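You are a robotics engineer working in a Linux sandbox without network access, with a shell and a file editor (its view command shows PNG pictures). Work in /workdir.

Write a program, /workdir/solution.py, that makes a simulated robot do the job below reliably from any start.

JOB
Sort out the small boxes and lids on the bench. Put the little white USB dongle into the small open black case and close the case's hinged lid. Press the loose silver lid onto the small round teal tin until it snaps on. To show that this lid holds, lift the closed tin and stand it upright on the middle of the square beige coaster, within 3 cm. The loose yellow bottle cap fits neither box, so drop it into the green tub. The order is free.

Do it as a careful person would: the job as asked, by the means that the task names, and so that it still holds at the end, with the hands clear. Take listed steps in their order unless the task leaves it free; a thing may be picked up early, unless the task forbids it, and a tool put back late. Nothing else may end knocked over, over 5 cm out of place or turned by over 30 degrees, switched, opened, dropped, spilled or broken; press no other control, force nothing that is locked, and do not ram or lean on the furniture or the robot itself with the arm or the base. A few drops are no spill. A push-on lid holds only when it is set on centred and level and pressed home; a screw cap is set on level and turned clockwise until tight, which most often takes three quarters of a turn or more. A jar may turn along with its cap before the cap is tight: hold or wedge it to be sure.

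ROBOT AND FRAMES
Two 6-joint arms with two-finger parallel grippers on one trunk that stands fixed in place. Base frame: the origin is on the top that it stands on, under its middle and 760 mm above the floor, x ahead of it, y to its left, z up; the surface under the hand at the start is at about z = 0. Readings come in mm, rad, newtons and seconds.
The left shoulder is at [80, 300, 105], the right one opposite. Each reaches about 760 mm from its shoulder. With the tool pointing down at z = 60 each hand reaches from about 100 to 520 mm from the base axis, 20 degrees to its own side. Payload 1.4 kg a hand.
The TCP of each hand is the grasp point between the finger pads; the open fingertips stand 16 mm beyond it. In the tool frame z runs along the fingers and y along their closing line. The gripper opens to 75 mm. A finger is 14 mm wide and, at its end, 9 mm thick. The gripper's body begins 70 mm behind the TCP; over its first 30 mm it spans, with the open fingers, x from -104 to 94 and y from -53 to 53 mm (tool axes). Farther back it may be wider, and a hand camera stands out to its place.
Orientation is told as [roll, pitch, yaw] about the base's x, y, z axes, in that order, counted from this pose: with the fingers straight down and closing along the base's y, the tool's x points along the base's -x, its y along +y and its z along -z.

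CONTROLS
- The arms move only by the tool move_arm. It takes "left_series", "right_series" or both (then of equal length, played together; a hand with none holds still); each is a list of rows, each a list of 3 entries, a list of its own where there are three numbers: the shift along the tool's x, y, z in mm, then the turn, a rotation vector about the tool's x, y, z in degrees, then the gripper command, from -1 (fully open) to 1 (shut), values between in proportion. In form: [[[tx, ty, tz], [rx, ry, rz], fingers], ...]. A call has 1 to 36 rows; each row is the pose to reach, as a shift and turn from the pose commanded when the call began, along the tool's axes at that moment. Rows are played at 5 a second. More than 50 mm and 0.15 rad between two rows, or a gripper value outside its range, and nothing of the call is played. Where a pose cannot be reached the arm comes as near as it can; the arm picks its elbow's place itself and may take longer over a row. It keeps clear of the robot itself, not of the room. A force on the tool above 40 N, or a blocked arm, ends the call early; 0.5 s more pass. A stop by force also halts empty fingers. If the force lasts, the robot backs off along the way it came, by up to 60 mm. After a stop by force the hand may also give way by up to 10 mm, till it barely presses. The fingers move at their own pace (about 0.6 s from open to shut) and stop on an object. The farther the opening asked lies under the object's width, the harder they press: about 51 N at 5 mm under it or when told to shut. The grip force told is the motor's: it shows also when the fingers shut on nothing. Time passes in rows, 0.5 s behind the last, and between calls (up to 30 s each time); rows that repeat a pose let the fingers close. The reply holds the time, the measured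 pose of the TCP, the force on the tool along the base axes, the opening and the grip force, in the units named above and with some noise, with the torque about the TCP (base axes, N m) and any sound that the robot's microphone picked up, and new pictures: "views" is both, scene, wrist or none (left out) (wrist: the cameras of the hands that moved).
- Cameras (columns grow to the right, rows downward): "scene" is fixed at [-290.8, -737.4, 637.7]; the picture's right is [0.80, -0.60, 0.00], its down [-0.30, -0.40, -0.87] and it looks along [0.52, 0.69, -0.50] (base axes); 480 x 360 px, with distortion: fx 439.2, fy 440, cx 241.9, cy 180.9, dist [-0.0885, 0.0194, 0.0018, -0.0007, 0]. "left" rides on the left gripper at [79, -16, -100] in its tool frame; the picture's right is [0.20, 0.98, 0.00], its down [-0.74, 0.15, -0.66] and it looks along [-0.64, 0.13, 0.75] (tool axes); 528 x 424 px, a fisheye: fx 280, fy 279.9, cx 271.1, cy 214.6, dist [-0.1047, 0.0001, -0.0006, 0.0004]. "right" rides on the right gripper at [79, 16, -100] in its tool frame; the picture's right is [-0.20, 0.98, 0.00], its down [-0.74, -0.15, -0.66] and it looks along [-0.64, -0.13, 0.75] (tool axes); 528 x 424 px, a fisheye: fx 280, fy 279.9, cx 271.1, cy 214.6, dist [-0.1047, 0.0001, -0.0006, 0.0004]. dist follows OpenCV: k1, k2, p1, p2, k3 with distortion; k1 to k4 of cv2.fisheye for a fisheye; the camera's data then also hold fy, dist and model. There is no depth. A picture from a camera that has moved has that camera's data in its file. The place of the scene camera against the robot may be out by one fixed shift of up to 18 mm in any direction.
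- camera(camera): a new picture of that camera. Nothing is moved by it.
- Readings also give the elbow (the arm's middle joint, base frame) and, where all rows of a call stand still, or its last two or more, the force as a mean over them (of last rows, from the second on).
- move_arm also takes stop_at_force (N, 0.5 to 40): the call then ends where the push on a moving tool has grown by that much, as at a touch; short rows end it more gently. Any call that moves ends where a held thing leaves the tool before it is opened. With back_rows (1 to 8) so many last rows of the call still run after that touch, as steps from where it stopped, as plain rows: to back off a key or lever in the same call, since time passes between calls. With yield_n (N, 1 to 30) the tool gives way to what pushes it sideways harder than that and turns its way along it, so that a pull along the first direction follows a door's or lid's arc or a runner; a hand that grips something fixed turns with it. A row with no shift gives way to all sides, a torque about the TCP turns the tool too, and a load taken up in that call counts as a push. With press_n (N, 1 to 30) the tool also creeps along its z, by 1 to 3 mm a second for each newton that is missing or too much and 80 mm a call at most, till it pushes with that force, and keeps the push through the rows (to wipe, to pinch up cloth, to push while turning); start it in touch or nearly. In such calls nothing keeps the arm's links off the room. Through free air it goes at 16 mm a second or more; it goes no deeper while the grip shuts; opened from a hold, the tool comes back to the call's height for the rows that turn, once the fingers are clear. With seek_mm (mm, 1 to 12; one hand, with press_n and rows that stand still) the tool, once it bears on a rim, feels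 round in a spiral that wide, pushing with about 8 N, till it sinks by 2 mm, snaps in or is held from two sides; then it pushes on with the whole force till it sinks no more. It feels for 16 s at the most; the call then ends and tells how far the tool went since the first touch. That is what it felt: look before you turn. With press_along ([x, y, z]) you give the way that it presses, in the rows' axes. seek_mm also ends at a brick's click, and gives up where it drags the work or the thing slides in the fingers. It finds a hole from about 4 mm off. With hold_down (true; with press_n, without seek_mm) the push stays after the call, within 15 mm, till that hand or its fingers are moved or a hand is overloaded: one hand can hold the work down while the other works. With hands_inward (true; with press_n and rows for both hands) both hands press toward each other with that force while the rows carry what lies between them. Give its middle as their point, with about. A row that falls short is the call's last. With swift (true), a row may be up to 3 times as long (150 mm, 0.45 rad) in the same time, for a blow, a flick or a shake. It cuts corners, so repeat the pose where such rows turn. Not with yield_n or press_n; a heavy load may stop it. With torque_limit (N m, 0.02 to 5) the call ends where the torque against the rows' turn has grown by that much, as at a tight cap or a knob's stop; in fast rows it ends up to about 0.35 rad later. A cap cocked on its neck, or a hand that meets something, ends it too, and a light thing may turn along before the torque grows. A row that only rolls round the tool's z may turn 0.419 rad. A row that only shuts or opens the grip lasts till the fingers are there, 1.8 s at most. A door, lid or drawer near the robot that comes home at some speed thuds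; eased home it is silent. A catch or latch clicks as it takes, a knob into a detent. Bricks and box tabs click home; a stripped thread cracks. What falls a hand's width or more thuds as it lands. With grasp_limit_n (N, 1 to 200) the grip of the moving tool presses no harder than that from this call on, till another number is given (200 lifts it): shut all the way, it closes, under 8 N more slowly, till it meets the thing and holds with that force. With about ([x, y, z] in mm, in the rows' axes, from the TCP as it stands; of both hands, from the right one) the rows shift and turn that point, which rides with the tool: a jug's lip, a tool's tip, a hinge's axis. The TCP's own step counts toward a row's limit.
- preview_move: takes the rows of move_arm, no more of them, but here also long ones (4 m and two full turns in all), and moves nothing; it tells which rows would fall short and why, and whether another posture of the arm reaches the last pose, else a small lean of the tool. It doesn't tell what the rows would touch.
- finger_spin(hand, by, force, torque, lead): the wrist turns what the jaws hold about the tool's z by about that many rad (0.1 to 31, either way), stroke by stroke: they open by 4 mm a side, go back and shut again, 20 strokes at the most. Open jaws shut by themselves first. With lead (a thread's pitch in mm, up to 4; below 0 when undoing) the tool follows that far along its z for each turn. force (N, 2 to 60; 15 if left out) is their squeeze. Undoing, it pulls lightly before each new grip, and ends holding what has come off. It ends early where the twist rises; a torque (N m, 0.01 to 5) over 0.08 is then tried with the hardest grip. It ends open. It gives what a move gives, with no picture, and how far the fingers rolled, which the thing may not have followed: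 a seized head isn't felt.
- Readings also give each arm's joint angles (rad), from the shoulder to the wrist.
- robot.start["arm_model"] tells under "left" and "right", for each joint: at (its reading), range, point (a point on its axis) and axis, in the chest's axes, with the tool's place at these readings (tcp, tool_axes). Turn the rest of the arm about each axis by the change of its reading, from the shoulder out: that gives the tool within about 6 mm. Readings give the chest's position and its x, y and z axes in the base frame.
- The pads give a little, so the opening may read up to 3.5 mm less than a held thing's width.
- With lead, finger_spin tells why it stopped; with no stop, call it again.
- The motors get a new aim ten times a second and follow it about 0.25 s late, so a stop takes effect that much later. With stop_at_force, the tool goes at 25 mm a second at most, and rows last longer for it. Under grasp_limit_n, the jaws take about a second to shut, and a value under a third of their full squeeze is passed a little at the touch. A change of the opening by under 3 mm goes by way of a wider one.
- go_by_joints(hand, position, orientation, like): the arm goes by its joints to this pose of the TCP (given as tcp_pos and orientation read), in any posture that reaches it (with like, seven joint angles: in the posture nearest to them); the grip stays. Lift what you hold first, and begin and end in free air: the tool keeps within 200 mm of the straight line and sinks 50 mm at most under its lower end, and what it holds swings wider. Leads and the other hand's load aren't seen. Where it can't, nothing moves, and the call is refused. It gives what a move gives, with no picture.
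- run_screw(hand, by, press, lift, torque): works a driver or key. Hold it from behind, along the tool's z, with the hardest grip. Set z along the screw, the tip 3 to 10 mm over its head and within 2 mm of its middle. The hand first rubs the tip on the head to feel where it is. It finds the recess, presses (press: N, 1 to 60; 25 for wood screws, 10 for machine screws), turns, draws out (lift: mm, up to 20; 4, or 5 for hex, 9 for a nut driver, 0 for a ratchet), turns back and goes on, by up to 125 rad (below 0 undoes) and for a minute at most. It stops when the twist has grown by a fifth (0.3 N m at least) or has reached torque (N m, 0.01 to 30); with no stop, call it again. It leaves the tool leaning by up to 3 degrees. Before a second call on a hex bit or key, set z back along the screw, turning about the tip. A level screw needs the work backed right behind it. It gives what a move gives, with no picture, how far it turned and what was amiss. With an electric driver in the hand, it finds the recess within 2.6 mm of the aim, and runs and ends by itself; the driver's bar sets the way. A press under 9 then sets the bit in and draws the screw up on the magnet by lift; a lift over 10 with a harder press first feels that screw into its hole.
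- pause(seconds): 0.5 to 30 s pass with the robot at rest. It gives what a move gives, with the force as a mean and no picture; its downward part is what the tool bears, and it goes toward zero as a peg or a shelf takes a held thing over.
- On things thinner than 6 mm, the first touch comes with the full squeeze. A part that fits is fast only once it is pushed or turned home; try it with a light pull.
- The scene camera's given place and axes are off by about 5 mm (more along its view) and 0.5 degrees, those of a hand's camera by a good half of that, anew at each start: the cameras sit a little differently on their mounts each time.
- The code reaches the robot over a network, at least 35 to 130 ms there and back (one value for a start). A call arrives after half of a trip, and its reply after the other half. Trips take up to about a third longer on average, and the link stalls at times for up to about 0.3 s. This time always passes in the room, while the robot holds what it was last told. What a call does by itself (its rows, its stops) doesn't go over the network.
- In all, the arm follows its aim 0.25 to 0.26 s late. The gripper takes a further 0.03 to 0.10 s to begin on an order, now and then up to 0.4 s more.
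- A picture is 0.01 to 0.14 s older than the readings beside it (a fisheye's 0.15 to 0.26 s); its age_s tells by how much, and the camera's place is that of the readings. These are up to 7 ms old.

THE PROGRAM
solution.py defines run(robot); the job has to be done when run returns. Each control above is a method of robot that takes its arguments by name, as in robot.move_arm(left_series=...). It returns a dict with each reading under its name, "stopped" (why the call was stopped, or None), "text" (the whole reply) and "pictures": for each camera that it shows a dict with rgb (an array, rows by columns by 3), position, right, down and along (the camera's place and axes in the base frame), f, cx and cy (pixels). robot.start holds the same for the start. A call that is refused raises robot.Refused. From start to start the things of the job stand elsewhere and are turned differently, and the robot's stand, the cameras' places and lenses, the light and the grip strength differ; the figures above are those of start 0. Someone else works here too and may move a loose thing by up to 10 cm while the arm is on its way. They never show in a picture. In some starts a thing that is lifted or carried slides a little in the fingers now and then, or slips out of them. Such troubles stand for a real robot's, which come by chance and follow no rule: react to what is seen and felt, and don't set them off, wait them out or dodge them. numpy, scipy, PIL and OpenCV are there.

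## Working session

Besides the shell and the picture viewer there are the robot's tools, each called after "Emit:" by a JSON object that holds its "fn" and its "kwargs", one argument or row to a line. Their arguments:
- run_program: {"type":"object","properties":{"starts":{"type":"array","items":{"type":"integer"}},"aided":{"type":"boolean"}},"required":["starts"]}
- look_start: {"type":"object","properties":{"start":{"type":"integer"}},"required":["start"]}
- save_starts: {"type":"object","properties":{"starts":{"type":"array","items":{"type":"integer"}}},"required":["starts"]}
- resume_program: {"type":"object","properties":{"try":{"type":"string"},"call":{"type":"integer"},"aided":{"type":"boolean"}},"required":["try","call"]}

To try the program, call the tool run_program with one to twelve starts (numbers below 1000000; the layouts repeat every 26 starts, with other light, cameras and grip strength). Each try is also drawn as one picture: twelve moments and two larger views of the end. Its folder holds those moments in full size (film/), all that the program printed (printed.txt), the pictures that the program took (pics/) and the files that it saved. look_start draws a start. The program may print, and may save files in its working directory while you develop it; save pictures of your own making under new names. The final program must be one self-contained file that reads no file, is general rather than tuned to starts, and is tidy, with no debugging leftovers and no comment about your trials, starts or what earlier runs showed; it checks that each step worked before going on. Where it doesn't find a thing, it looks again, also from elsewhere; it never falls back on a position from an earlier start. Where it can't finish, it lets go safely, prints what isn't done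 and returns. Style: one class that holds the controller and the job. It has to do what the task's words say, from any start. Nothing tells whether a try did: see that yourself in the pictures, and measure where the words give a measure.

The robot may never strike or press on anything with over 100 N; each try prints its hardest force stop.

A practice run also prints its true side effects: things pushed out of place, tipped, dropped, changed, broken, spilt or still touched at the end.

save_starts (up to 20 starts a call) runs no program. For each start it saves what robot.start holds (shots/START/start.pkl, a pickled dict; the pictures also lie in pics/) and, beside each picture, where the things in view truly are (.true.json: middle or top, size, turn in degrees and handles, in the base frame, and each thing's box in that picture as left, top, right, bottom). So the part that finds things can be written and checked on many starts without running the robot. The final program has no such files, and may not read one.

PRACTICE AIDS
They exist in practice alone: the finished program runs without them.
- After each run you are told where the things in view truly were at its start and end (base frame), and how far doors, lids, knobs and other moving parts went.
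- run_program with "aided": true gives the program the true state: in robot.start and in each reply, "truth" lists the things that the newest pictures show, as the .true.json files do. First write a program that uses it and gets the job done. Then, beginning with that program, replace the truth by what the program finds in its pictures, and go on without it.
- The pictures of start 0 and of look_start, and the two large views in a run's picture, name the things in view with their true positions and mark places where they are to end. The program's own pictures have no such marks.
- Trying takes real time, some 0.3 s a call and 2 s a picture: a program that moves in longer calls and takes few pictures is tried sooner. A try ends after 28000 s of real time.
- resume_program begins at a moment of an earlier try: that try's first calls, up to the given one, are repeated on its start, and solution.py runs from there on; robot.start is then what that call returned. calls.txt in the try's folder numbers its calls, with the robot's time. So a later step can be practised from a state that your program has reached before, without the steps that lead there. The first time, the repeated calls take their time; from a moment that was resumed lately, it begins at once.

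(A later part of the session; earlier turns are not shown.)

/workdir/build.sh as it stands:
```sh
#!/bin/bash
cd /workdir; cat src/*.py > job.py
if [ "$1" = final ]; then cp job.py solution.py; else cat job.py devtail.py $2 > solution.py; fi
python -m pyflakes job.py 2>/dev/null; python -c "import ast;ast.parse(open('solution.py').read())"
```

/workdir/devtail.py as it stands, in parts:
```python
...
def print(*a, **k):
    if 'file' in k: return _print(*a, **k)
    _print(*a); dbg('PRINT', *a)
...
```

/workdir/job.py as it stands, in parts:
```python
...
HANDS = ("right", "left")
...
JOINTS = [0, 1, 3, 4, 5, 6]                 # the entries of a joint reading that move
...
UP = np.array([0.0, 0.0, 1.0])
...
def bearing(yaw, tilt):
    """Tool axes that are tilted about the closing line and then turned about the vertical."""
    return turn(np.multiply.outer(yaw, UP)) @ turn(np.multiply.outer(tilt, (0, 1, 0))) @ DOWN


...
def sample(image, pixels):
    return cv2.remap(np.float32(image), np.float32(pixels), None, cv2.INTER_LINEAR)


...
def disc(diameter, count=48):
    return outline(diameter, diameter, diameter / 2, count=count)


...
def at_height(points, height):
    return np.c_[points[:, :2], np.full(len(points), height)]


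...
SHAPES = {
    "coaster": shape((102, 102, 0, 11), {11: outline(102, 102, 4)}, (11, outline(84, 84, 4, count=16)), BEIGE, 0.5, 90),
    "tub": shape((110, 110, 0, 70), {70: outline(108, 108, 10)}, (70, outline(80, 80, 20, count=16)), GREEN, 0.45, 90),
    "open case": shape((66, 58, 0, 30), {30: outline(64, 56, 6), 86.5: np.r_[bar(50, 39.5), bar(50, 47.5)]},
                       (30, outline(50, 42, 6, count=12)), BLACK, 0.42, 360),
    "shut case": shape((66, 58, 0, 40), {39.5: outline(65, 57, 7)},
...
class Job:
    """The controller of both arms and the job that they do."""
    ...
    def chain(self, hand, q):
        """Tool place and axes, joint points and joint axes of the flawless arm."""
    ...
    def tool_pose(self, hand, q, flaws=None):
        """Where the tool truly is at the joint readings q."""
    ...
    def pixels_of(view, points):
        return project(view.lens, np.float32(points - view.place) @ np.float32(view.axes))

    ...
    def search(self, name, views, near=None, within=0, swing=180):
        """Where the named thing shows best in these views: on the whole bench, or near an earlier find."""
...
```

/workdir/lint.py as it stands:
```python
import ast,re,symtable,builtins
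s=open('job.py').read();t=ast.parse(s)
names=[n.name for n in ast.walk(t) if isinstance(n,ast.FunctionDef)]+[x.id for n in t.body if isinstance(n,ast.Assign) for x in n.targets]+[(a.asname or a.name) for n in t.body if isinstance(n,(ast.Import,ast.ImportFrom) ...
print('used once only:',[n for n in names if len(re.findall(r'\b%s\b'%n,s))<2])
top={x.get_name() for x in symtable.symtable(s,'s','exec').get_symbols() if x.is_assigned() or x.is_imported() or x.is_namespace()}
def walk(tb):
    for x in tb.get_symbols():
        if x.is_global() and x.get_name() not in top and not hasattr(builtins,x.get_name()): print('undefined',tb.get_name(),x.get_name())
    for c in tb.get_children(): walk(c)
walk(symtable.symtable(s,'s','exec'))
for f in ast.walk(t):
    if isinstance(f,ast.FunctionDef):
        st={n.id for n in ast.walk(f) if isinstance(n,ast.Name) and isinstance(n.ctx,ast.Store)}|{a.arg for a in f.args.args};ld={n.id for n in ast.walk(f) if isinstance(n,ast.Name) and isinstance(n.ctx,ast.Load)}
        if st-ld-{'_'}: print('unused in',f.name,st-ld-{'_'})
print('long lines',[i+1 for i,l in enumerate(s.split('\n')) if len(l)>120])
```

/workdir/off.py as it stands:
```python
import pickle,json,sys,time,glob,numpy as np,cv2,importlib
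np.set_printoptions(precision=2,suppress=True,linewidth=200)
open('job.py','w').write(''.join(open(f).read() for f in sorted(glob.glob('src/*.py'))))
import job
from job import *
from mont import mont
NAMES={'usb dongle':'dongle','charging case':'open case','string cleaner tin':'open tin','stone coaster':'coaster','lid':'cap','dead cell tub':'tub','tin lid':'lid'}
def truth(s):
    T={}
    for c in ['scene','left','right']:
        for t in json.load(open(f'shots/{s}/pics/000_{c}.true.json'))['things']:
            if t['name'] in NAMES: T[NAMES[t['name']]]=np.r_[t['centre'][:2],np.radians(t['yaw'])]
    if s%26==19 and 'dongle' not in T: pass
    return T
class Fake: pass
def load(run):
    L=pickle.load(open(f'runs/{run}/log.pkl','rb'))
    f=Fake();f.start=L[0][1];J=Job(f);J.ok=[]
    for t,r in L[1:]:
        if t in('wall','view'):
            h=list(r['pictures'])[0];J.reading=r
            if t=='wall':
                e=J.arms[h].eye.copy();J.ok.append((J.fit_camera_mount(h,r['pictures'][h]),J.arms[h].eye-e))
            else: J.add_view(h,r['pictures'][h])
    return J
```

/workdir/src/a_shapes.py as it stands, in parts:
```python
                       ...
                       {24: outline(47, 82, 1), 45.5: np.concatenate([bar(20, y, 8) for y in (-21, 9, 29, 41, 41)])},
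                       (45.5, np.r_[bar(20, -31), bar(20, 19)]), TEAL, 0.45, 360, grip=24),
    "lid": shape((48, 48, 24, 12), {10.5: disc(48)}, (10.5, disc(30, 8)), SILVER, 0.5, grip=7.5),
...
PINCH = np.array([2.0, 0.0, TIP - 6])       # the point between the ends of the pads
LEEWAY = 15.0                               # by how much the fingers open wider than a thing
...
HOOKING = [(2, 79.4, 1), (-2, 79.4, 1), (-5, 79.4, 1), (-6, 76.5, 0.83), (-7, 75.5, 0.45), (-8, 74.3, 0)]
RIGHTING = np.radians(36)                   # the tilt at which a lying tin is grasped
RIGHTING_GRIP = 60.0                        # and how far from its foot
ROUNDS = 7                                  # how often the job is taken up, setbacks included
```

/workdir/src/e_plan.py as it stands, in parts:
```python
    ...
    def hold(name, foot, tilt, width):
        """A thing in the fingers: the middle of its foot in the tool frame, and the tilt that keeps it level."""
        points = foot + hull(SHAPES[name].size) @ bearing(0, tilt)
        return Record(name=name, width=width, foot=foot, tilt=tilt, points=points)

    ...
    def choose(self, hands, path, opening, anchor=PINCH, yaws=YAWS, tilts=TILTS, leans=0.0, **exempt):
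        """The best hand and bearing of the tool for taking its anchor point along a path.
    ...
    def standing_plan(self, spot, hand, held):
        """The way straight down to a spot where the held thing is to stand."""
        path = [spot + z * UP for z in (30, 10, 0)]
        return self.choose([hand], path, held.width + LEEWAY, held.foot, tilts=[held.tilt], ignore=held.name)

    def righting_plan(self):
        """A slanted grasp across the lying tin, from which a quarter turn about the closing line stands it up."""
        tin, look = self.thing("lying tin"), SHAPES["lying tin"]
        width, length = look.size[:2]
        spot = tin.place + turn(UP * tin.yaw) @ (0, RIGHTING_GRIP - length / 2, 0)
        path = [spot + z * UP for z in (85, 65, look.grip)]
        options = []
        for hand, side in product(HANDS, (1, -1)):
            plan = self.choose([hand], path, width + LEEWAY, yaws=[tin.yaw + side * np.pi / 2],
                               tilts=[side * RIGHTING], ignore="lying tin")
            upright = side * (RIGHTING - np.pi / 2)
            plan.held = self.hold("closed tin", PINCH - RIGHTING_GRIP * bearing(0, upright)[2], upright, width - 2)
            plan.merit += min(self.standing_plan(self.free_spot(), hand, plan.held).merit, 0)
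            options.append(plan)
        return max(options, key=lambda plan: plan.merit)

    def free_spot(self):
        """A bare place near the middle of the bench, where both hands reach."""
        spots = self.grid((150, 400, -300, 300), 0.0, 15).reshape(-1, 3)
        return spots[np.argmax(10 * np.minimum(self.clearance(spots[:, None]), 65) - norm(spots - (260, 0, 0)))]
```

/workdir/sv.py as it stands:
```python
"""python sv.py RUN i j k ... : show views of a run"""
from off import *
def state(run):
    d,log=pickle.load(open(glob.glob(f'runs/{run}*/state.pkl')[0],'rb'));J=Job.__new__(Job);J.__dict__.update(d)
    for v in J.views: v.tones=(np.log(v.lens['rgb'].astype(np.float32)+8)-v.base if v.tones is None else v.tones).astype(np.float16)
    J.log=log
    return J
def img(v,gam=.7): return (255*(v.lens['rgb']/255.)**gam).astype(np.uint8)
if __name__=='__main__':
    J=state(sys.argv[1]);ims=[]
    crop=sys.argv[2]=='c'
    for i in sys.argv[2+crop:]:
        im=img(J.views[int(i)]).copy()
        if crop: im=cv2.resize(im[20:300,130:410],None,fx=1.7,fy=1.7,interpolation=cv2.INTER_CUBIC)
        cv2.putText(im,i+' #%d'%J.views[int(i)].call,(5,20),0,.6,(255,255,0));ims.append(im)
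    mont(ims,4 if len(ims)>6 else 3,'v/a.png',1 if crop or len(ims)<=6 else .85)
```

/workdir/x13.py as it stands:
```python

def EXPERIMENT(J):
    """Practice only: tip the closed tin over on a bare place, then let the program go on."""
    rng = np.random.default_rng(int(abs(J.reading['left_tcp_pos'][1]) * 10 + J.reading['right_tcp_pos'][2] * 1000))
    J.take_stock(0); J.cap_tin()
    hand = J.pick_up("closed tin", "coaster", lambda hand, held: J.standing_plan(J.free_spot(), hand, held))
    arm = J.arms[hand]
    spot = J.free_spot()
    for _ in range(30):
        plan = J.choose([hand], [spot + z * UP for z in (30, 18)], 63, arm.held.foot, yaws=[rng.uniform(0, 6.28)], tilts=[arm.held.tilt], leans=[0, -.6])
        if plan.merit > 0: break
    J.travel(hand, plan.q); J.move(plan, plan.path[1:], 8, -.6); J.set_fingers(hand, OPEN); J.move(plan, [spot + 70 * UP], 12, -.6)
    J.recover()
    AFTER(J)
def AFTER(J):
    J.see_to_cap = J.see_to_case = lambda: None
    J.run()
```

```bash
cd /workdir && sed -i 's/    J.see_to_cap = J.see_to_case = lambda: None/    Job.see_to_cap = Job.see_to_case = lambda self: None/' x13.py; for s in 64 69 57; do echo == $s; awk '/search lying tin 16v/{n++} n>=2' runs/038_start$s/debug.txt | grep -v "survey\|16v.*score 0.[0-4]\|park\|look view\|coaster\|tub\|case\|dongle\|search cap\|search lid" | cut -c1-170 | head -$([ $s = 64 ] && echo 0 || echo 36); done
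```

```text
== 64
== 69
      * search lying tin 16v () -> [171.1 -67.1   0. ] yaw 163 score 0.65 16.0s
115 t319 r travel<hover n19  tcp [164.5 -89.9  95.7] z [ 9.9 32.1] F [0.7 2.  1.2] gap 75.3  
116 t320 r set_fingers<hover n6  tcp [164.5 -89.3  95.5] z [ 9.9 32. ] F [-0.3 -1.5 -0.9] gap 63.0  
117 t322 r look<approach n2 {'views': 'wrist'} tcp [164.5 -89.3  95.5] z [ 9.9 32. ] F [-0.2 -1.2 -1. ] gap 63.0  
      * search lying tin 1v (8, 12) -> [172.2 -66.8   0. ] yaw 162 score 0.52 0.1s
      * search lying tin 1v (130,) -> [172.  -66.6   0. ] yaw 162 score 0.52 0.9s
      * approach lying tin: right yaw 72 tilt -36 merit 1.61 room 15.1 end [166.3 -84.9  24. ] 42.1s
118 t325 r move<pinch n5  tcp [164.3 -88.1  75.2] z [10.1 32. ] F [ 0.6 -1.1  1.6] gap 63.0  
119 t327 r move<settle n9  tcp [164.9 -88.6  33.1] z [10.2 31.9] F [ 0.  -0.1  1.5] gap 63.0  
120 t330 r set_fingers<pinch n6  tcp [165.  -88.1  32.9] z [10.3 32. ] F [1.  1.1 0.1] gap 44.3  {'heard': 'pop'}
121 t333 r move<right_tin n11  tcp [163.9 -87.4  92.5] z [10.2 32.2] F [ 0.2 -0.1 -1.1] gap 44.3  
122 t338 r travel<set_aside n25  tcp [185.1 -40.1  92. ] z [-23.   39.8] F [2.2 0.  0.5] gap 44.3  
123 t340 r move<stand_down n5  tcp [185.9 -38.7  73.2] z [-22.9  39.8] F [-0.2 -0.6  1.5] gap 44.3  
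124 t342 r touch_down<stand_down n8 {'stop_at_force': 6} tcp [184.8 -37.7  62.3] z [-23.   39.9] F [0.3 0.  1.1] gap 44.3  
      * touch_down -0.0 3.6s
125 t344 r set_fingers<stand_down n6  tcp [184.3 -37.9  63.3] z [-23.2  40.2] F [ 1.1  0.9 -0.4] gap 61.4  
126 t346 r move<stand_down n7  tcp [184.7 -38.1 103.3] z [-23.1  40.2] F [ 1.4  0.5 -1.7] gap 61.4  
127 t353 r travel<hover n24  tcp [181.6 -28.3 123.4] z [-0.4  0.4] F [1.6 2.4 0.9] gap 61.4  
128 t355 r set_fingers<hover n6  tcp [182.3 -28.7 123.7] z [-0.4  0.4] F [-0.9  0.   1.3] gap 63.4  
129 t356 r look<approach n2 {'views': 'wrist'} tcp [182.3 -28.7 123.7] z [-0.4  0.4] F [-0.3  0.4 -0.8] gap 63.4  
      * search closed tin 1v (8, 12) -> [180.3 -30.1   0. ] yaw 0 score 0.92 0.0s
      * approach closed tin: right yaw 60 tilt 0 merit 2.80 room 63.0 end [180.3 -30.1  66. ] 13.8s
130 t360 r move<pinch n5  tcp [181.2 -28.5 110.2] z [-0.4  0.2] F [0.1 1.5 1.2] gap 63.4  
131 t362 r move<settle n8  tcp [180.6 -27.2  77.9] z [-0.2  0.1] F [0.5 0.3 0.5] gap 63.4  
132 t363 r move<settle n4  tcp [180.3 -27.9  76.3] z [-0.3 -0. ] F [0.9 0.8 1. ] gap 63.4  
133 t365 r set_fingers<pinch n6  tcp [181.1 -27.1  76.6] z [-0.1  0.1] F [ 0.  -1.9  0.6] gap 46.8  
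134 t367 r move<pick_up n7  tcp [181.2 -27.8 103. ] z [0.1 0.5] F [ 0.1 -0.1 -1.6] gap 46.8  
      * pick_up closed tin foot [ 3.1 -0.  76.6] tilt 0.0 gap 46.8 26.4s
135 t368 r look<stand_tin n2 {'views': 'wrist'} tcp [181.2 -27.8 103. ] z [0.1 0.5] F [ 1.3  0.1 -0.8] gap 46.8  
      * measure_lid 0.00 foot [ 3.1 -0.  76.6] tilt 0.0 0.2s
      * shows_tin 0.00 0.0s
PRINT Setback: the lid came off the tin
136 t374 r travel<set_aside n18  tcp [254.8 105.2  50.3] z [0.3 0.4] F [1.  1.5 1. ] gap 46.8  
137 t376 r move<stand_down n5  tcp [254.9 107.1  28.5] z [0.2 0.2] F [-0.3 -0.8  0.3] gap 46.8  
138 t378 r touch_down<stand_down n9 {'stop_at_force': 6} tcp [253.9 106.5  15.9] z [0.2 0.1] F [-1.5 -1.3  1.6] gap 46.8  
      * touch_down 0.9 2.7s
== 57
      * search lying tin 16v () -> [217.6  21.4   0. ] yaw 67 score 0.55 16.3s
110 t306 l travel<hover n15  tcp [196.1  32.6  93.6] z [ 30.9 -12.9] F [-0.9 -0.2  0.6] gap 75.0  
111 t308 l set_fingers<hover n6  tcp [195.8  31.8  93.1] z [ 31. -13.] F [ 0.5 -1.6  0.9] gap 63.0  
112 t309 l look<approach n2 {'views': 'wrist'} tcp [195.8  31.8  93.1] z [ 31. -13.] F [-0.3 -1.4  1.3] gap 63.0  
      * search lying tin 1v (8, 12) -> [219.7  20.1   0. ] yaw 67 score 0.45 0.1s
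      * search lying tin 1v (130,) -> [220.1  20.    0. ] yaw 67 score 0.45 0.6s
PRINT Setback: the lying tin is not where it was
114 t316 l set_fingers<recover n6  tcp [267.4 375.6 158.6] z [0.3 0.1] F [3.  0.5 0.8] gap 74.8  
      * calibrate True [array([ 3.1,  0.1, -0.4, -3.7,  0.5, -1.1]), array([-2.8,  0. ,  0.7,  2.5, -0.4,  0.3])] 12.1s
      * search lying tin 16v () -> [216.9  20.3   0. ] yaw 65 score 0.55 7.9s
149 t424 l travel<hover n15  tcp [194.2  31.   93.9] z [ 30.6 -14. ] F [0.  0.4 1.9] gap 74.8  
150 t426 l set_fingers<hover n6  tcp [195.4  31.7  93.8] z [ 30.6 -13.9] F [-0.3  0.4  0.5] gap 63.2  
151 t427 l look<approach n2 {'views': 'wrist'} tcp [195.4  31.7  93.8] z [ 30.6 -13.9] F [-0.8  0.4  1.5] gap 63.2  
      * search lying tin 1v (8, 12) -> [217.4  20.6   0. ] yaw 67 score 0.47 0.1s
      * search lying tin 1v (130,) -> [217.8  20.4   0. ] yaw 67 score 0.47 1.0s
      * approach lying tin: left yaw -23 tilt -36 merit 1.70 room 21.8 end [199.9  28.   24. ] 31.2s
152 t431 l move<pinch n5  tcp [194.7  30.4  74. ] z [ 30.8 -13.2] F [0.6 0.9 1.5] gap 63.2  
153 t433 l move<settle n9  tcp [197.6  29.8  33.7] z [ 30.9 -13.1] F [-0.4  0.8  0.6] gap 63.2  
154 t435 l move<settle n4  tcp [196.5  29.6  33.1] z [ 30.9 -13.1] F [ 0.5 -1.   0.4] gap 63.2  
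155 t437 l set_fingers<pinch n6  tcp [196.7  29.1  33.3] z [ 31.1 -13.3] F [0.2 2.3 0.4] gap 44.5  {'heard': 'pop'}
156 t439 l move<right_tin n11  tcp [196.3  29.8  91.4] z [ 31.1 -13.1] F [-0.2 -0.9 -2.5] gap 44.5  
157 t445 l travel<set_aside n22  tcp [260.9   7.4  94.1] z [-32.5 -32.4] F [0.5 0.4 1.1] gap 44.5  
158 t446 l move<stand_down n5  tcp [263.    6.9  72.4] z [-32.7 -32.4] F [-2.8  1.1 -0.3] gap 44.5  
159 t448 l touch_down<stand_down n8 {'stop_at_force': 6} tcp [261.1   7.1  62.3] z [-32.9 -32.4] F [ 0.2 -0.3  0. ] gap 44.5  
      * touch_down 0.0 3.8s
160 t450 l set_fingers<stand_down n6  tcp [260.7   6.9  62.1] z [-32.7 -32.7] F [ 3.5 -1.5 -0.1] gap 61.4  
161 t452 l move<stand_down n7  tcp [262.6   6.1 103.5] z [-32.4 -32.9] F [ 2.7 -2.  -0.6] gap 61.4  
162 t458 l travel<hover n16  tcp [255.   -1.2 122.7] z [-0.5 -0.2] F [ 2.2 -2.5  1.2] gap 61.4  
163 t460 l set_fingers<hover n6  tcp [256.2  -0.9 123.9] z [-0.5 -0.3] F [-0.9  3.4 -1.5] gap 63.5  
164 t461 l look<approach n2 {'views': 'wrist'} tcp [256.2  -0.9 123.9] z [-0.5 -0.3] F [-2.2  2.2 -2. ] gap 63.5  
      * search closed tin 1v (8, 12) -> [256.4   0.2   0. ] yaw 0 score 0.94 0.0s
      * approach closed tin: left yaw -15 tilt 0 merit 2.76 room 58.9 end [256.4   0.2  66. ] 13.8s
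165 t464 l move<pinch n5  tcp [257.6  -0.8 110.9] z [-0.5 -0.3] F [-0.7  0.1  0.3] gap 63.5  
166 t467 l move<settle n8  tcp [257.8  -1.3  78. ] z [-0.3 -0.1] F [ 0.3 -0.1  0.7] gap 63.5  
167 t468 l move<settle n4  tcp [258.3  -0.7  74.6] z [-0.2 -0.3] F [ 2.  -3.6  0.5] gap 63.5  
168 t469 l move<settle n4  tcp [258.1  -0.4  75.7] z [-0.1 -0.3] F [ 2.  -3.3  1.4] gap 63.5  
```

```bash
cd /workdir && python - <<'E'
def sub(p,a,b):
    s=open(p).read();assert s.count(a)==1,(p,a,s.count(a));open(p,'w').write(s.replace(a,b))
sub('src/a_shapes.py','''RIGHTING = np.radians(36)                   # the tilt at which a lying tin is grasped
RIGHTING_GRIP = 60.0                        # and how far from its foot
''','''RIGHTING = np.radians([36, -36, 24, -24])   # tilts at which a lying tin may be grasped
RIGHTING_GRIP = 72.0                        # from its foot: on the lid, as squeezing the wall springs it off
''')
sub('src/e_plan.py','''        for hand, side in product(HANDS, (1, -1)):
            plan = self.choose([hand], path, width + LEEWAY, yaws=[tin.yaw + side * np.pi / 2],
                               tilts=[side * RIGHTING], ignore="lying tin")
            upright = side * (RIGHTING - np.pi / 2)
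            plan.held = self.hold("closed tin", PINCH - RIGHTING_GRIP * bearing(0, upright)[2], upright, width - 2)
            plan.merit += min(self.standing_plan(self.free_spot(), hand, plan.held).merit, 0)
''','''        for hand, tilt in product(HANDS, RIGHTING):
            quarter = np.copysign(np.pi / 2, tilt)
            plan = self.choose([hand], path, width + LEEWAY, yaws=[tin.yaw + quarter], tilts=[tilt], ignore="lying tin")
            foot = PINCH - RIGHTING_GRIP * bearing(0, tilt - quarter)[2]
            plan.held = self.hold("closed tin", foot, tilt - quarter, width)
            plan.merit += self.standing_plan(self.free_spot(), hand, plan.held).merit
''')
E
cat > t37.py <<'E'
from sv import *
for r in sys.argv[1:]:
    try: J=state(r)
    except Exception as e: continue
    o=[]
    for V,T,n in [(J.views[:16],J.views[16].things,'open tin')]+([(J.views[-16:],J.things,'closed tin')] if r[:3]=='032' else []):
        J.things=dict(T);t=J.search('lying tin',V);o.append('%s %.2f@%d,%d lying %.2f@%d,%d'%(n,T[n].score if n in T else 0,*(T[n].place[:2] if n in T else (0,0)),t.score,*t.place[:2]))
    print(r,' | '.join(o),flush=True)
    del J
E
python t37.py $(ls runs | grep '^03[124]'); grep -h "search lying tin 16v" runs/038*/debug.txt | cut -c20-100
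```

```text
031_start100 open tin 0.81@101,-169 lying 0.32@236,-468
031_start112 open tin 0.88@137,13 lying 0.30@315,-336
031_start90 open tin 0.77@97,-117 lying 0.36@310,-408
031_start92 open tin 0.87@143,27 lying 0.29@276,-405
031_start93 open tin 0.84@169,-83 lying 0.36@267,-543
031_start94 open tin 0.85@189,-111 lying 0.30@236,-301
031_start95 open tin 0.88@142,-148 lying 0.32@336,-308
031_start96 open tin 0.85@101,-88 lying 0.31@260,-374
031_start97 open tin 0.90@163,-168 lying 0.34@381,-361
032_start115 open tin 0.89@147,-202 lying 0.42@327,-478 | closed tin 0.85@316,-93 lying 0.42@324,-478
032_start91 open tin 0.87@117,29 lying 0.35@405,-374 | closed tin 0.89@360,-8 lying 0.29@406,-368
032_start94 open tin 0.83@190,-114 lying 0.29@272,-305 | closed tin 0.88@228,111 lying 0.32@243,-307
034_start64 open tin 0.81@99,-121 lying 0.33@314,-410
034_start66 open tin 0.82@143,26 lying 0.34@262,-392
034_start69 open tin 0.90@143,-149 lying 0.39@352,-343
034_start72 open tin 0.85@210,-165 lying 0.32@387,-323
034_start75 open tin 0.89@235,-195 lying 0.36@382,-414
034_start80 open tin 0.86@123,-69 lying 0.32@325,-465
g tin 16v () -> [ 411.9 -247.1    0. ] yaw -180 score 0.31 17.5s
g tin 16v () -> [217.6  21.4   0. ] yaw 67 score 0.55 16.3s
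g tin 16v () -> [216.9  20.3   0. ] yaw 65 score 0.55 7.9s
g tin 16v () -> [ 360.8 -212.7    0. ] yaw 0 score 0.30 6.5s
g tin 16v () -> [ 310.4 -407.1    0. ] yaw 72 score 0.33 19.4s
g tin 16v () -> [224.8 111.    0. ] yaw 80 score 0.64 16.9s
g tin 16v () -> [ 352.6 -343.5    0. ] yaw 105 score 0.39 17.7s
g tin 16v () -> [171.1 -67.1   0. ] yaw 163 score 0.65 16.0s
g tin 16v () -> [ 356.  -348.7    0. ] yaw 105 score 0.36 5.8s
g tin 16v () -> [ 437.  -333.4    0. ] yaw -105 score 0.27 16.6s
g tin 16v () -> [186.5  -6.    0. ] yaw 95 score 0.67 9.2s
g tin 16v () -> [186.9  -6.    0. ] yaw 95 score 0.59 6.9s
g tin 16v () -> [186.5  -6.    0. ] yaw 96 score 0.61 6.9s
g tin 16v () -> [186.5  -6.4   0. ] yaw 96 score 0.66 6.2s
g tin 16v () -> [187.2  -6.    0. ] yaw 95 score 0.59 8.3s
g tin 16v () -> [186.9  -7.6   0. ] yaw 95 score 0.62 6.4s
g tin 16v () -> [186.5  -6.4   0. ] yaw 96 score 0.65 6.6s
g tin 16v () -> [ 379.9 -414.8    0. ] yaw -50 score 0.36 18.7s
```

```bash
cd /workdir && cat > t38.py <<'E'
from sv import *
M=np.array([[1, 0, 1 / 3], [-1, -1, 1 / 3], [0, 1, 1 / 3]])
for r in sys.argv[1:]:
    try: J=state(r)
    except Exception as e: continue
    V,T=J.views[:16],J.views[16].things;J.things=dict(T);tin=T['open tin'].place;tub=T['tub'].place;A=[];B=[]
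    for v in V:
        facing=np.arctan2(*(v.place-tin)[1::-1])+np.linspace(-.6,.6,5);p=tin+at_height(23*np.c_[np.cos(facing),np.sin(facing)],0)+np.array([10,58])[:,None,None]*UP
        px=J.pixels_of(v,p);ok=sample(v.clear,px)>.9;t=sample(v.tones,px)@M;A+=list(t[ok&(t[...,0]<-.3)])
        p=tub+at_height(disc(70,12),60)[None];px=J.pixels_of(v,p);ok=sample(v.clear,px)>.9;t=sample(v.tones,px)@M;B+=list(t[ok&(t[...,0]<-.2)])
    SHAPES['lying tin'].colour=[(-9,-.3),(-.08,.4),(-2,2)]
    print(r,'teal',np.percentile(A,[10,50,90],0)[:,1],'tub',np.percentile(B,[10,50,90],0)[:,1],'%.2f'%J.search('lying tin',V).score,flush=True)
    del J
E
python t38.py 032_start115 032_start91 034_start69 034_start75 031_start90 031_start93 031_start97 031_start100
```

```text
032_start115 teal [-0.12 -0.09  0.03] tub [-0.32 -0.22 -0.07] 0.23
032_start91 teal [-0.11 -0.04  0.04] tub [-0.27 -0.2  -0.07] 0.27
034_start69 teal [-0.13 -0.04  0.15] tub [-0.28 -0.15 -0.08] 0.33
034_start75 teal [-0.16 -0.12  0.02] tub [-0.3  -0.14 -0.05] 0.29
031_start90 teal [-0.11  0.03  0.08] tub [-0.32 -0.25 -0.07] 0.28
031_start93 teal [-0.13  0.02  0.06] tub [-0.3  -0.23 -0.06] 0.30
031_start97 teal [-0.18 -0.08  0.09] tub [-0.34 -0.15 -0.08] 0.28
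031_start100 teal [-0.16 -0.08  0.07] tub [-0.33 -0.17 -0.04] 0.28
```

```bash
cd /workdir && sed -i 's/TEAL, 0.45, 360, grip=24/TEAL, 0.4, 360, grip=24/' src/a_shapes.py && python - <<'E'
s=open('x13.py').read()
s=s.replace("for _ in range(30):","for _ in range(60):").replace("if plan.merit > 0: break","if plan.merit > 1.5: break")
open('x13.py','w').write(s)
E
./build.sh dev x13.py; python lint.py
```

```text
used once only: ['__init__']
unused in finger_points {'self'}
long lines []
```

Emit:
{"fn": "run_program", "kwargs": {
  "starts": [69,57,75,82]
}}

```text
start 69: the program ran to its end; ended at 395 s after 145 calls; force stops 0; side effects: none; picture: runs/039_start69/film.png
truly, at the start (base frame, mm): charging case middle [431.0, 217.0, 15.0], turned 75.0 degrees; charging case lid middle [393.0, 227.0, 58.0], turned to 100.0 degrees (shut 0.0, open 100.0); string cleaner tin middle [143.0, -150.0, 39.0], turned -53.0 degrees; stone coaster middle [304.0, -9.0, 6.0], turned -61.0 degrees; lid middle [250.0, -210.0, 7.0], turned 0.0 degrees; dead cell tub middle [355.0, -323.0, 35.0], turned 15.0 degrees; tin lid middle [350.0, -130.0, 6.0], turned 0.0 degrees; headphones middle [270.0, 530.0, 37.0], turned 80.0 degrees; pen pot middle [380.0, 690.0, 49.0], turned 0.0 degrees
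truly, at the end (base frame, mm): charging case middle [431.0, 217.0, 15.0], turned 75.0 degrees; charging case lid middle [393.0, 227.0, 58.0], turned to 100.0 degrees (shut 0.0, open 100.0); stone coaster middle [304.0, -9.0, 6.0], turned -61.0 degrees; lid middle [250.0, -210.0, 7.0], turned 0.0 degrees; dead cell tub middle [355.0, -323.0, 35.0], turned 15.0 degrees; headphones middle [270.0, 530.0, 37.0], turned 80.0 degrees; pen pot middle [380.0, 690.0, 49.0], turned 0.0 degrees; marker pen middle [50.0, 630.0, 9.0], turned 70.0 degrees
truly, parts that move: charging case lid turns from 0 (shut) to 100 (open) degrees: 100 at the start, 100 to 100 on the way, 100 at the end

start 57: the program ran to its end; ended at 430 s after 160 calls; force stops 0; side effects: none; picture: runs/039_start57/film.png
truly, at the start (base frame, mm): usb dongle middle [131.0, 91.0, 4.0], turned 122.0 degrees; charging case middle [355.0, 189.0, 15.0], turned 56.0 degrees; charging case lid middle [322.0, 211.0, 58.0], turned to 100.0 degrees (shut 0.0, open 100.0); string cleaner tin middle [256.0, 72.0, 39.0], turned 75.0 degrees; stone coaster middle [382.0, 14.0, 6.0], turned 34.0 degrees; lid middle [250.0, -210.0, 7.0], turned 0.0 degrees; dead cell tub middle [383.0, -246.0, 35.0], turned 178.0 degrees; tin lid middle [350.0, -130.0, 6.0], turned 0.0 degrees; headphones middle [270.0, 530.0, 37.0], turned 80.0 degrees; pen pot middle [380.0, 690.0, 49.0], turned 0.0 degrees
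truly, at the end (base frame, mm): usb dongle middle [131.0, 91.0, 4.0], turned 122.0 degrees; charging case middle [355.0, 189.0, 15.0], turned 56.0 degrees; charging case lid middle [322.0, 211.0, 58.0], turned to 100.0 degrees (shut 0.0, open 100.0); string cleaner tin middle [381.0, 16.0, 50.0], turned 58.0 degrees; stone coaster middle [382.0, 14.0, 6.0], turned 34.0 degrees; lid middle [250.0, -210.0, 7.0], turned 0.0 degrees; dead cell tub middle [383.0, -246.0, 35.0], turned 178.0 degrees; tin lid middle [381.0, 16.0, 87.0], turned 21.0 degrees; marker pen middle [50.0, 630.0, 9.0], turned 70.0 degrees
truly, parts that move: charging case lid turns from 0 (shut) to 100 (open) degrees: 100 at the start, 100 to 100 on the way, 100 at the end

start 75: the program ran to its end; ended at 192 s after 71 calls; force stops 0; side effects: string tin/cap is still touched; picture: runs/039_start75/film.png
truly, at the start (base frame, mm): usb dongle middle [180.0, 42.0, 4.0], turned 35.0 degrees; charging case middle [415.0, 247.0, 15.0], turned 49.0 degrees; charging case lid middle [385.0, 273.0, 58.0], turned to 100.0 degrees (shut 0.0, open 100.0); string cleaner tin middle [237.0, -194.0, 39.0], turned 106.0 degrees; stone coaster middle [292.0, -52.0, 6.0], turned -6.0 degrees; lid middle [250.0, -260.0, 7.0], turned 0.0 degrees; dead cell tub middle [345.0, -371.0, 35.0], turned -54.0 degrees; tin lid middle [350.0, -180.0, 6.0], turned 0.0 degrees; headphones middle [270.0, 480.0, 37.0], turned 80.0 degrees; pen pot middle [380.0, 640.0, 49.0], turned 0.0 degrees
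truly, at the end (base frame, mm): usb dongle middle [180.0, 42.0, 4.0], turned 35.0 degrees; charging case middle [415.0, 247.0, 15.0], turned 49.0 degrees; charging case lid middle [385.0, 273.0, 58.0], turned to 100.0 degrees (shut 0.0, open 100.0); string cleaner tin middle [299.0, 62.0, 70.0], turned 18.0 degrees; stone coaster middle [292.0, -52.0, 6.0], turned -6.0 degrees; lid middle [250.0, -260.0, 7.0], turned 0.0 degrees; dead cell tub middle [345.0, -371.0, 35.0], turned -54.0 degrees; tin lid middle [299.0, 63.0, 106.0], turned -144.0 degrees; headphones middle [270.0, 480.0, 37.0], turned 80.0 degrees; pen pot middle [380.0, 640.0, 49.0], turned 0.0 degrees; marker pen middle [50.0, 580.0, 9.0], turned 70.0 degrees
truly, parts that move: charging case lid turns from 0 (shut) to 100 (open) degrees: 100 at the start, 100 to 100 on the way, 100 at the end
Traceback (most recent call last):
  File "solution.py", line 1341, in run
    EXPERIMENT(job)
    ~~~~~~~~~~^^^^^
  File "solution.py", line 1360, in EXPERIMENT
    J.travel(hand, plan.q); J.move(plan, plan.path[1:], 8, -.6); J.set_fingers(hand, OPEN); J.move(plan, [spot + 70 * UP], 12, -.6)
                            ~~~~~~^^^^^^^^^^^^^^^^^^^^^^^^^^^^^
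  File "solution.py", line 1001, in move
    self.require_free(self.slide(plan, path, step, lean))
                      ~~~~~~~~~~^^^^^^^^^^^^^^^^^^^^^^^^
  File "solution.py", line 997, in slide
    raise RuntimeError(f"the {plan.hand} hand does not reach that far")
RuntimeError: the right hand does not reach that far

start 82: the program ran to its end; ended at 1056 s after 368 calls; force stops 0; side effects: string tin tipped; picture: runs/039_start82/film.png
truly, at the start (base frame, mm): usb dongle middle [186.0, 25.0, 4.0], turned -149.0 degrees; charging case middle [317.0, 216.0, 15.0], turned 179.0 degrees; charging case lid middle [317.0, 177.0, 58.0], turned to 100.0 degrees (shut 0.0, open 100.0); string cleaner tin middle [212.0, -178.0, 39.0], turned 117.0 degrees; stone coaster middle [287.0, 1.0, 6.0], turned -154.0 degrees; lid middle [250.0, -310.0, 7.0], turned 0.0 degrees; dead cell tub middle [276.0, -491.0, 35.0], turned -122.0 degrees; tin lid middle [350.0, -230.0, 6.0], turned 0.0 degrees; headphones middle [270.0, 430.0, 37.0], turned 80.0 degrees; pen pot middle [380.0, 590.0, 49.0], turned 0.0 degrees; marker pen middle [50.0, 530.0, 9.0], turned 70.0 degrees
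truly, at the end (base frame, mm): usb dongle middle [186.0, 25.0, 4.0], turned -149.0 degrees; charging case middle [317.0, 216.0, 15.0], turned 179.0 degrees; charging case lid middle [317.0, 177.0, 58.0], turned to 100.0 degrees (shut 0.0, open 100.0); string cleaner tin middle [234.0, -120.0, 24.0], turned -131.0 degrees; stone coaster middle [287.0, 1.0, 6.0], turned -154.0 degrees; lid middle [250.0, -310.0, 7.0], turned 0.0 degrees; dead cell tub middle [276.0, -491.0, 35.0], turned -122.0 degrees; headphones middle [270.0, 430.0, 37.0], turned 80.0 degrees; pen pot middle [380.0, 590.0, 49.0], turned 0.0 degrees; tin lid middle [262.0, -144.0, 24.0], turned 49.0 degrees; marker pen middle [50.0, 530.0, 9.0], turned 70.0 degrees; tumbler middle [150.0, 750.0, 46.0], turned 0.0 degrees
truly, parts that move: charging case lid turns from 0 (shut) to 100 (open) degrees: 100 at the start, 100 to 100 on the way, 100 at the end
Setback: a move was cut short: stopped in row 7 (right hand): the arm was blocked (forearm on something outside); the commanded pose is now the measured one
Setback: a move was cut short: stopped in row 4 (right hand): the arm was blocked (forearm on something outside); the commanded pose is now the measured one
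Setback: a move was cut short: stopped in row 6 (right hand): the arm was blocked (forearm on something outside); the commanded pose is now the measured one
Setback: a move was cut short: stopped in row 2 (right hand): the arm was blocked (forearm on something outside); the commanded pose is now the measured one
Setback: a move was cut short: stopped in row 5 (right hand): the arm was blocked (forearm on something outside); the commanded pose is now the measured one
Setback: a move was cut short: stopped in row 7 (right hand): the arm was blocked (forearm on something outside); the commanded pose is now the measured one
Setback: a move was cut short: stopped in row 4 (right hand): the arm was blocked (forearm on something outside); the commanded pose is now the measured one
Not done: the tin does not stand closed on the coaster.
```

```bash
cd /workdir && python brief.py 039_start69; python brief.py 039_start57; grep -n -B7 -m1 "blocked" runs/039_start82/debug.txt | cut -c1-190; python - <<'E'
from sv import *
d,log=pickle.load(open('runs/039_start82/state.pkl','rb'));J=Job.__new__(Job);J.__dict__.update(d)
n=0
for i,(name,k,r) in enumerate(log):
    if r.get('stopped') and 'blocked' in r['stopped'] and n<3:
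        n+=1;q=np.array(r['right_joint angles'])[JOINTS];p,R,pts,_=J.chain('right',q);print(i+1,q,r['right_wrist_force'],'\n',pts.round().tolist(),p.round())
print(J.arms['right'].limits.T)
E
ls runs/039_start82/film
```

```text
039_start69 lid:r.97 (1.,16.8,0.0) tin:r.93 T1.1 snap@63:press_till_snap/8N tin:r.98 tin:r-36.45 T-0.0 tin:r.95 (2.9,75.4,0.0) coaster:r.72 T2.5 tin:r.87
039_start57 lid:l-24.98 (5.5,18.4,-24.0) tin:l.92 WEAK30 T7.6 tin:l.94 T3.0 snap@79:press_till_snap/15N tin:l.89 tin:l-36.46 T-1.0 tin:l.95 (2.6,76.6,0.0) coaster:l.76 T2.2 tin:l.88
157-113 t314 r look<approach n2 {'views': 'wrist'} tcp [ 254.2 -142.4   93.9] z [-25.3  21.8] F [0.8 0.1 0.3] gap 63.0  
158-      * look view 16 matches 155 play [-0.01, 0.02, 0.0, -0.02, 0.0, -0.04] 1.9s
159-      * search coaster 1v (8, 12) -> [274.1   6.6   0. ] yaw 28 score 0.99 0.1s
160-      * search dongle 1v (8, 12) -> [174.8  30.3   0. ] yaw -143 score 0.83 0.0s
161-      * search lying tin 1v (8, 12) -> [ 225.4 -115.6    0. ] yaw -130 score 0.82 0.1s
162-      * approach lying tin: right yaw -40 tilt 36 merit 2.97 room 38.6 end [ 249.1 -135.5   24. ] 17.9s
163-114 t317 r move<pinch n5  tcp [ 255.3 -140.7   73.2] z [-25.7  21.7] F [-0.7  0.3  1.5] gap 63.0  
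164:115 t319 r move<settle n9  tcp [ 255.  -140.8   55.3] z [-24.9  21.9] F [-1.2  1.2  1.8] gap 63.0 stopped in row 7 (right hand): the arm was blocked (forearm on something ou {'the right 
115 [0.21 0.35 1.95 1.22 1.07 0.81] [-1.2, 1.2, 1.8] 
 [[60.0, -300.0, 64.0], [80.0, -296.0, 105.0], [169.0, -277.0, 353.0], [386.0, -230.0, 233.0], [395.0, -228.0, 150.0], [344.0, -222.0, 136.0]] [ 261. -146.   55.]
157 [0.21 0.38 1.98 1.22 1.06 0.81] [-4.1, -0.3, 2.6] 
 [[60.0, -300.0, 64.0], [80.0, -296.0, 105.0], [174.0, -275.0, 351.0], [385.0, -229.0, 220.0], [390.0, -228.0, 137.0], [338.0, -222.0, 125.0]] [ 251. -147.   48.]
198 [0.21 0.35 1.95 1.22 1.07 0.8 ] [-2.0, 0.2, 3.0] 
 [[60.0, -300.0, 64.0], [80.0, -296.0, 105.0], [168.0, -276.0, 353.0], [386.0, -229.0, 234.0], [395.0, -227.0, 151.0], [344.0, -221.0, 136.0]] [ 261. -146.   55.]
[[-2.58 -1.54  0.03 -1.54  0.03 -2.06]
 [ 3.02  2.06  3.05  1.54  3.11  2.06]]
00_0s.png
01_28s.png
02_65s.png
03_121s.png
04_156s.png
05_220s.png
06_278s.png
07_431s.png
08_555s.png
09_713s.png
10_987s.png
11_1056s.png
```

View /workdir/runs/039_start82/film.png

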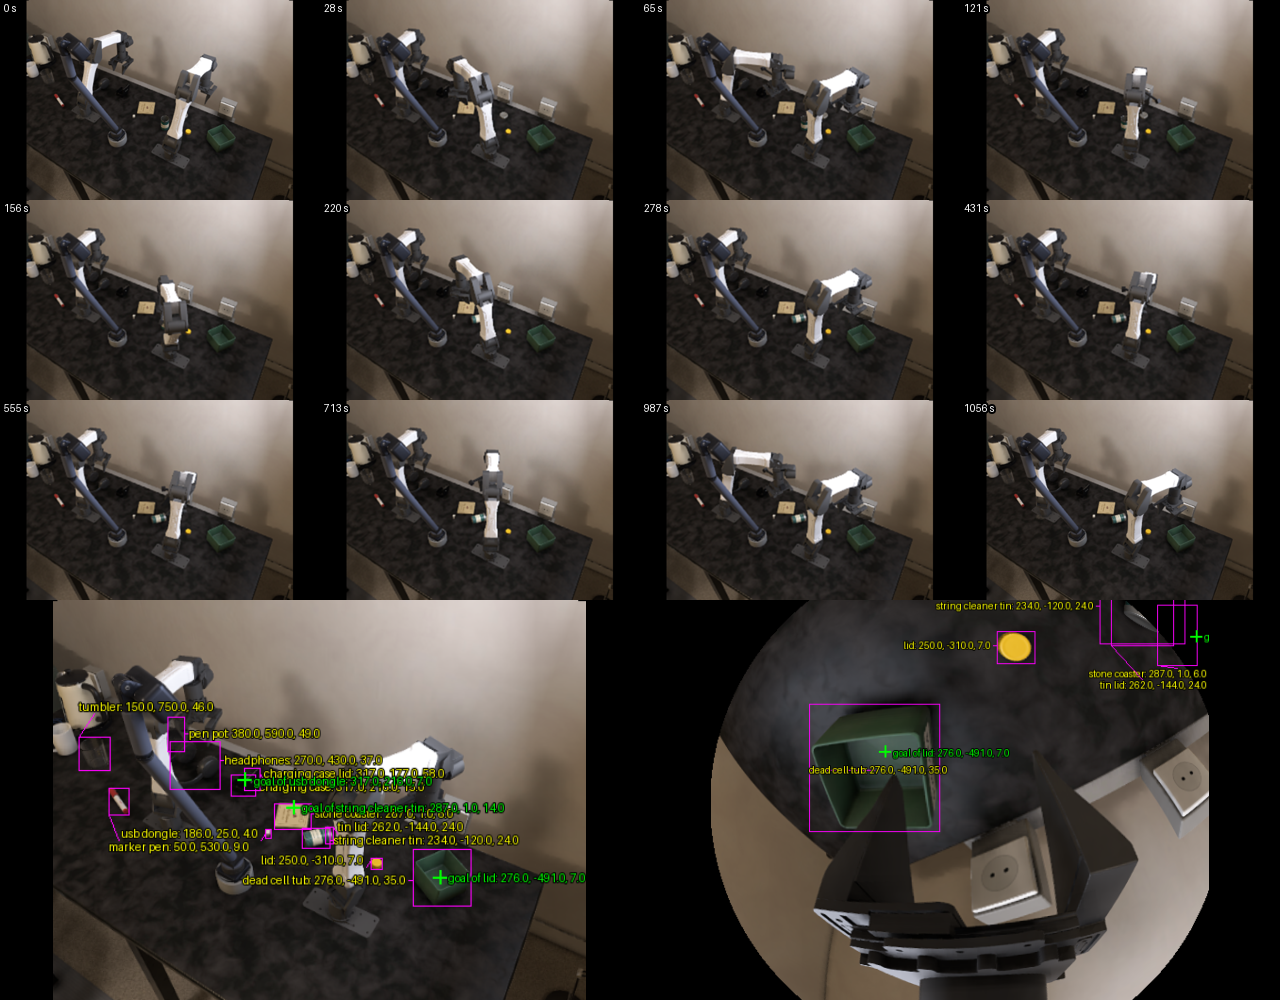

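```bash
cd /workdir && cat > t39.py <<'E'
from sv import *
def wrist(J,h,r):
    q=np.array(r[h+'_joint angles'])[JOINTS];p,R=J.tool_pose(h,q);p0,_,pts,d=J.chain(h,q+J.arms[h].flaws[:6]);return pts[4]+p-p0,d[4],p,pts[5]+p-p0
for r in sys.argv[1:]:
    try: d,log=pickle.load(open(glob.glob('runs/%s*/state.pkl'%r)[0],'rb'))
    except Exception: continue
    J=Job.__new__(Job);J.__dict__.update(d);o=[]
    for i,(name,k,x) in enumerate(log):
        h='left' if 'left_series' in k else 'right';w,a,p,w6=wrist(J,h,x)
        dist=np.hypot(max(450-w[0],0),max(w[2]-135,0)) if w[1]<105 else 999
        o.append((dist,i+1,w,a,p,'BLOCK' if 'blocked' in str(x['stopped']) else ''))
    for t in ([t for t in o if t[-1]][:4] or [min(o,key=lambda t:t[0])]): print(r,'%.0f #%d'%t[:2],t[2].round(),t[3],t[4].round(),t[5])
    del d,log,J
E
python t39.py 039_start82 $(ls runs | grep '^03[12]') 039_start69 034_start72; python - <<'E'
import json,glob
t=json.load(open(glob.glob('/workdir/shots/0/pics/000_scene.true.json')[0]));print([k for k in t],[x['name'] for x in t['things']])
E
```

```text
039_start82 61 #115 [ 391. -219.  150.] [-0.9  -0.22  0.38] [ 255. -141.   55.] BLOCK
039_start82 64 #157 [ 386. -219.  137.] [-0.88 -0.22  0.42] [ 246. -142.   48.] BLOCK
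039_start82 61 #198 [ 391. -218.  151.] [-0.9  -0.23  0.37] [ 256. -140.   55.] BLOCK
039_start82 64 #241 [ 386. -221.  134.] [-0.88 -0.21  0.42] [ 247. -142.   45.] BLOCK
031_start100 82 #100 [ 383. -176.  183.] [-0.93 -0.36  0.02] [ 344. -235.   17.] 
031_start112 92 #105 [373.  39. 185.] [-0.68 -0.73 -0.01] [344. -32.  18.] 
031_start90 79 #99 [ 388. -175.  184.] [-0.93 -0.36  0.  ] [ 339. -230.   18.] 
031_start92 88 #98 [ 377. -120.  184.] [-0.87 -0.49 -0.01] [ 344. -181.   17.] 
031_start93 81 #101 [ 385. -183.  183.] [-0.94 -0.34  0.  ] [ 336. -238.   17.] 
031_start94 91 #100 [372. -61. 183.] [-0.79 -0.61  0.  ] [ 340. -128.   17.] 
031_start95 79 #107 [387. -61. 183.] [-0.81 -0.59  0.01] [ 353. -128.   17.] 
031_start96 85 #100 [378. -62. 181.] [-0.8  -0.6   0.01] [ 344. -129.   15.] 
031_start97 78 #99 [ 388. -174.  183.] [-0.93 -0.36  0.01] [ 339. -230.   17.] 
032_start115 87 #101 [ 378. -179.  184.] [-0.94 -0.35  0.01] [ 328. -233.   18.] 
032_start91 81 #101 [385. -61. 183.] [-0.8  -0.59  0.  ] [ 351. -127.   17.] 
032_start94 92 #100 [372. -61. 184.] [-0.79 -0.61 -0.  ] [ 340. -128.   18.] 
039_start69 77 #47 [389. -59. 182.] [-0.81 -0.59  0.03] [ 353. -128.   17.] 
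034_start72 66 #214 [411.  91. 189.] [ 0.86 -0.51 -0.03] [372. 102.  19.] 
['time_s', 'things'] ['usb dongle', 'charging case', 'charging case lid', 'string cleaner tin', 'stone coaster', 'lid', 'dead cell tub', 'tin lid', 'headphones', 'pen pot']
```

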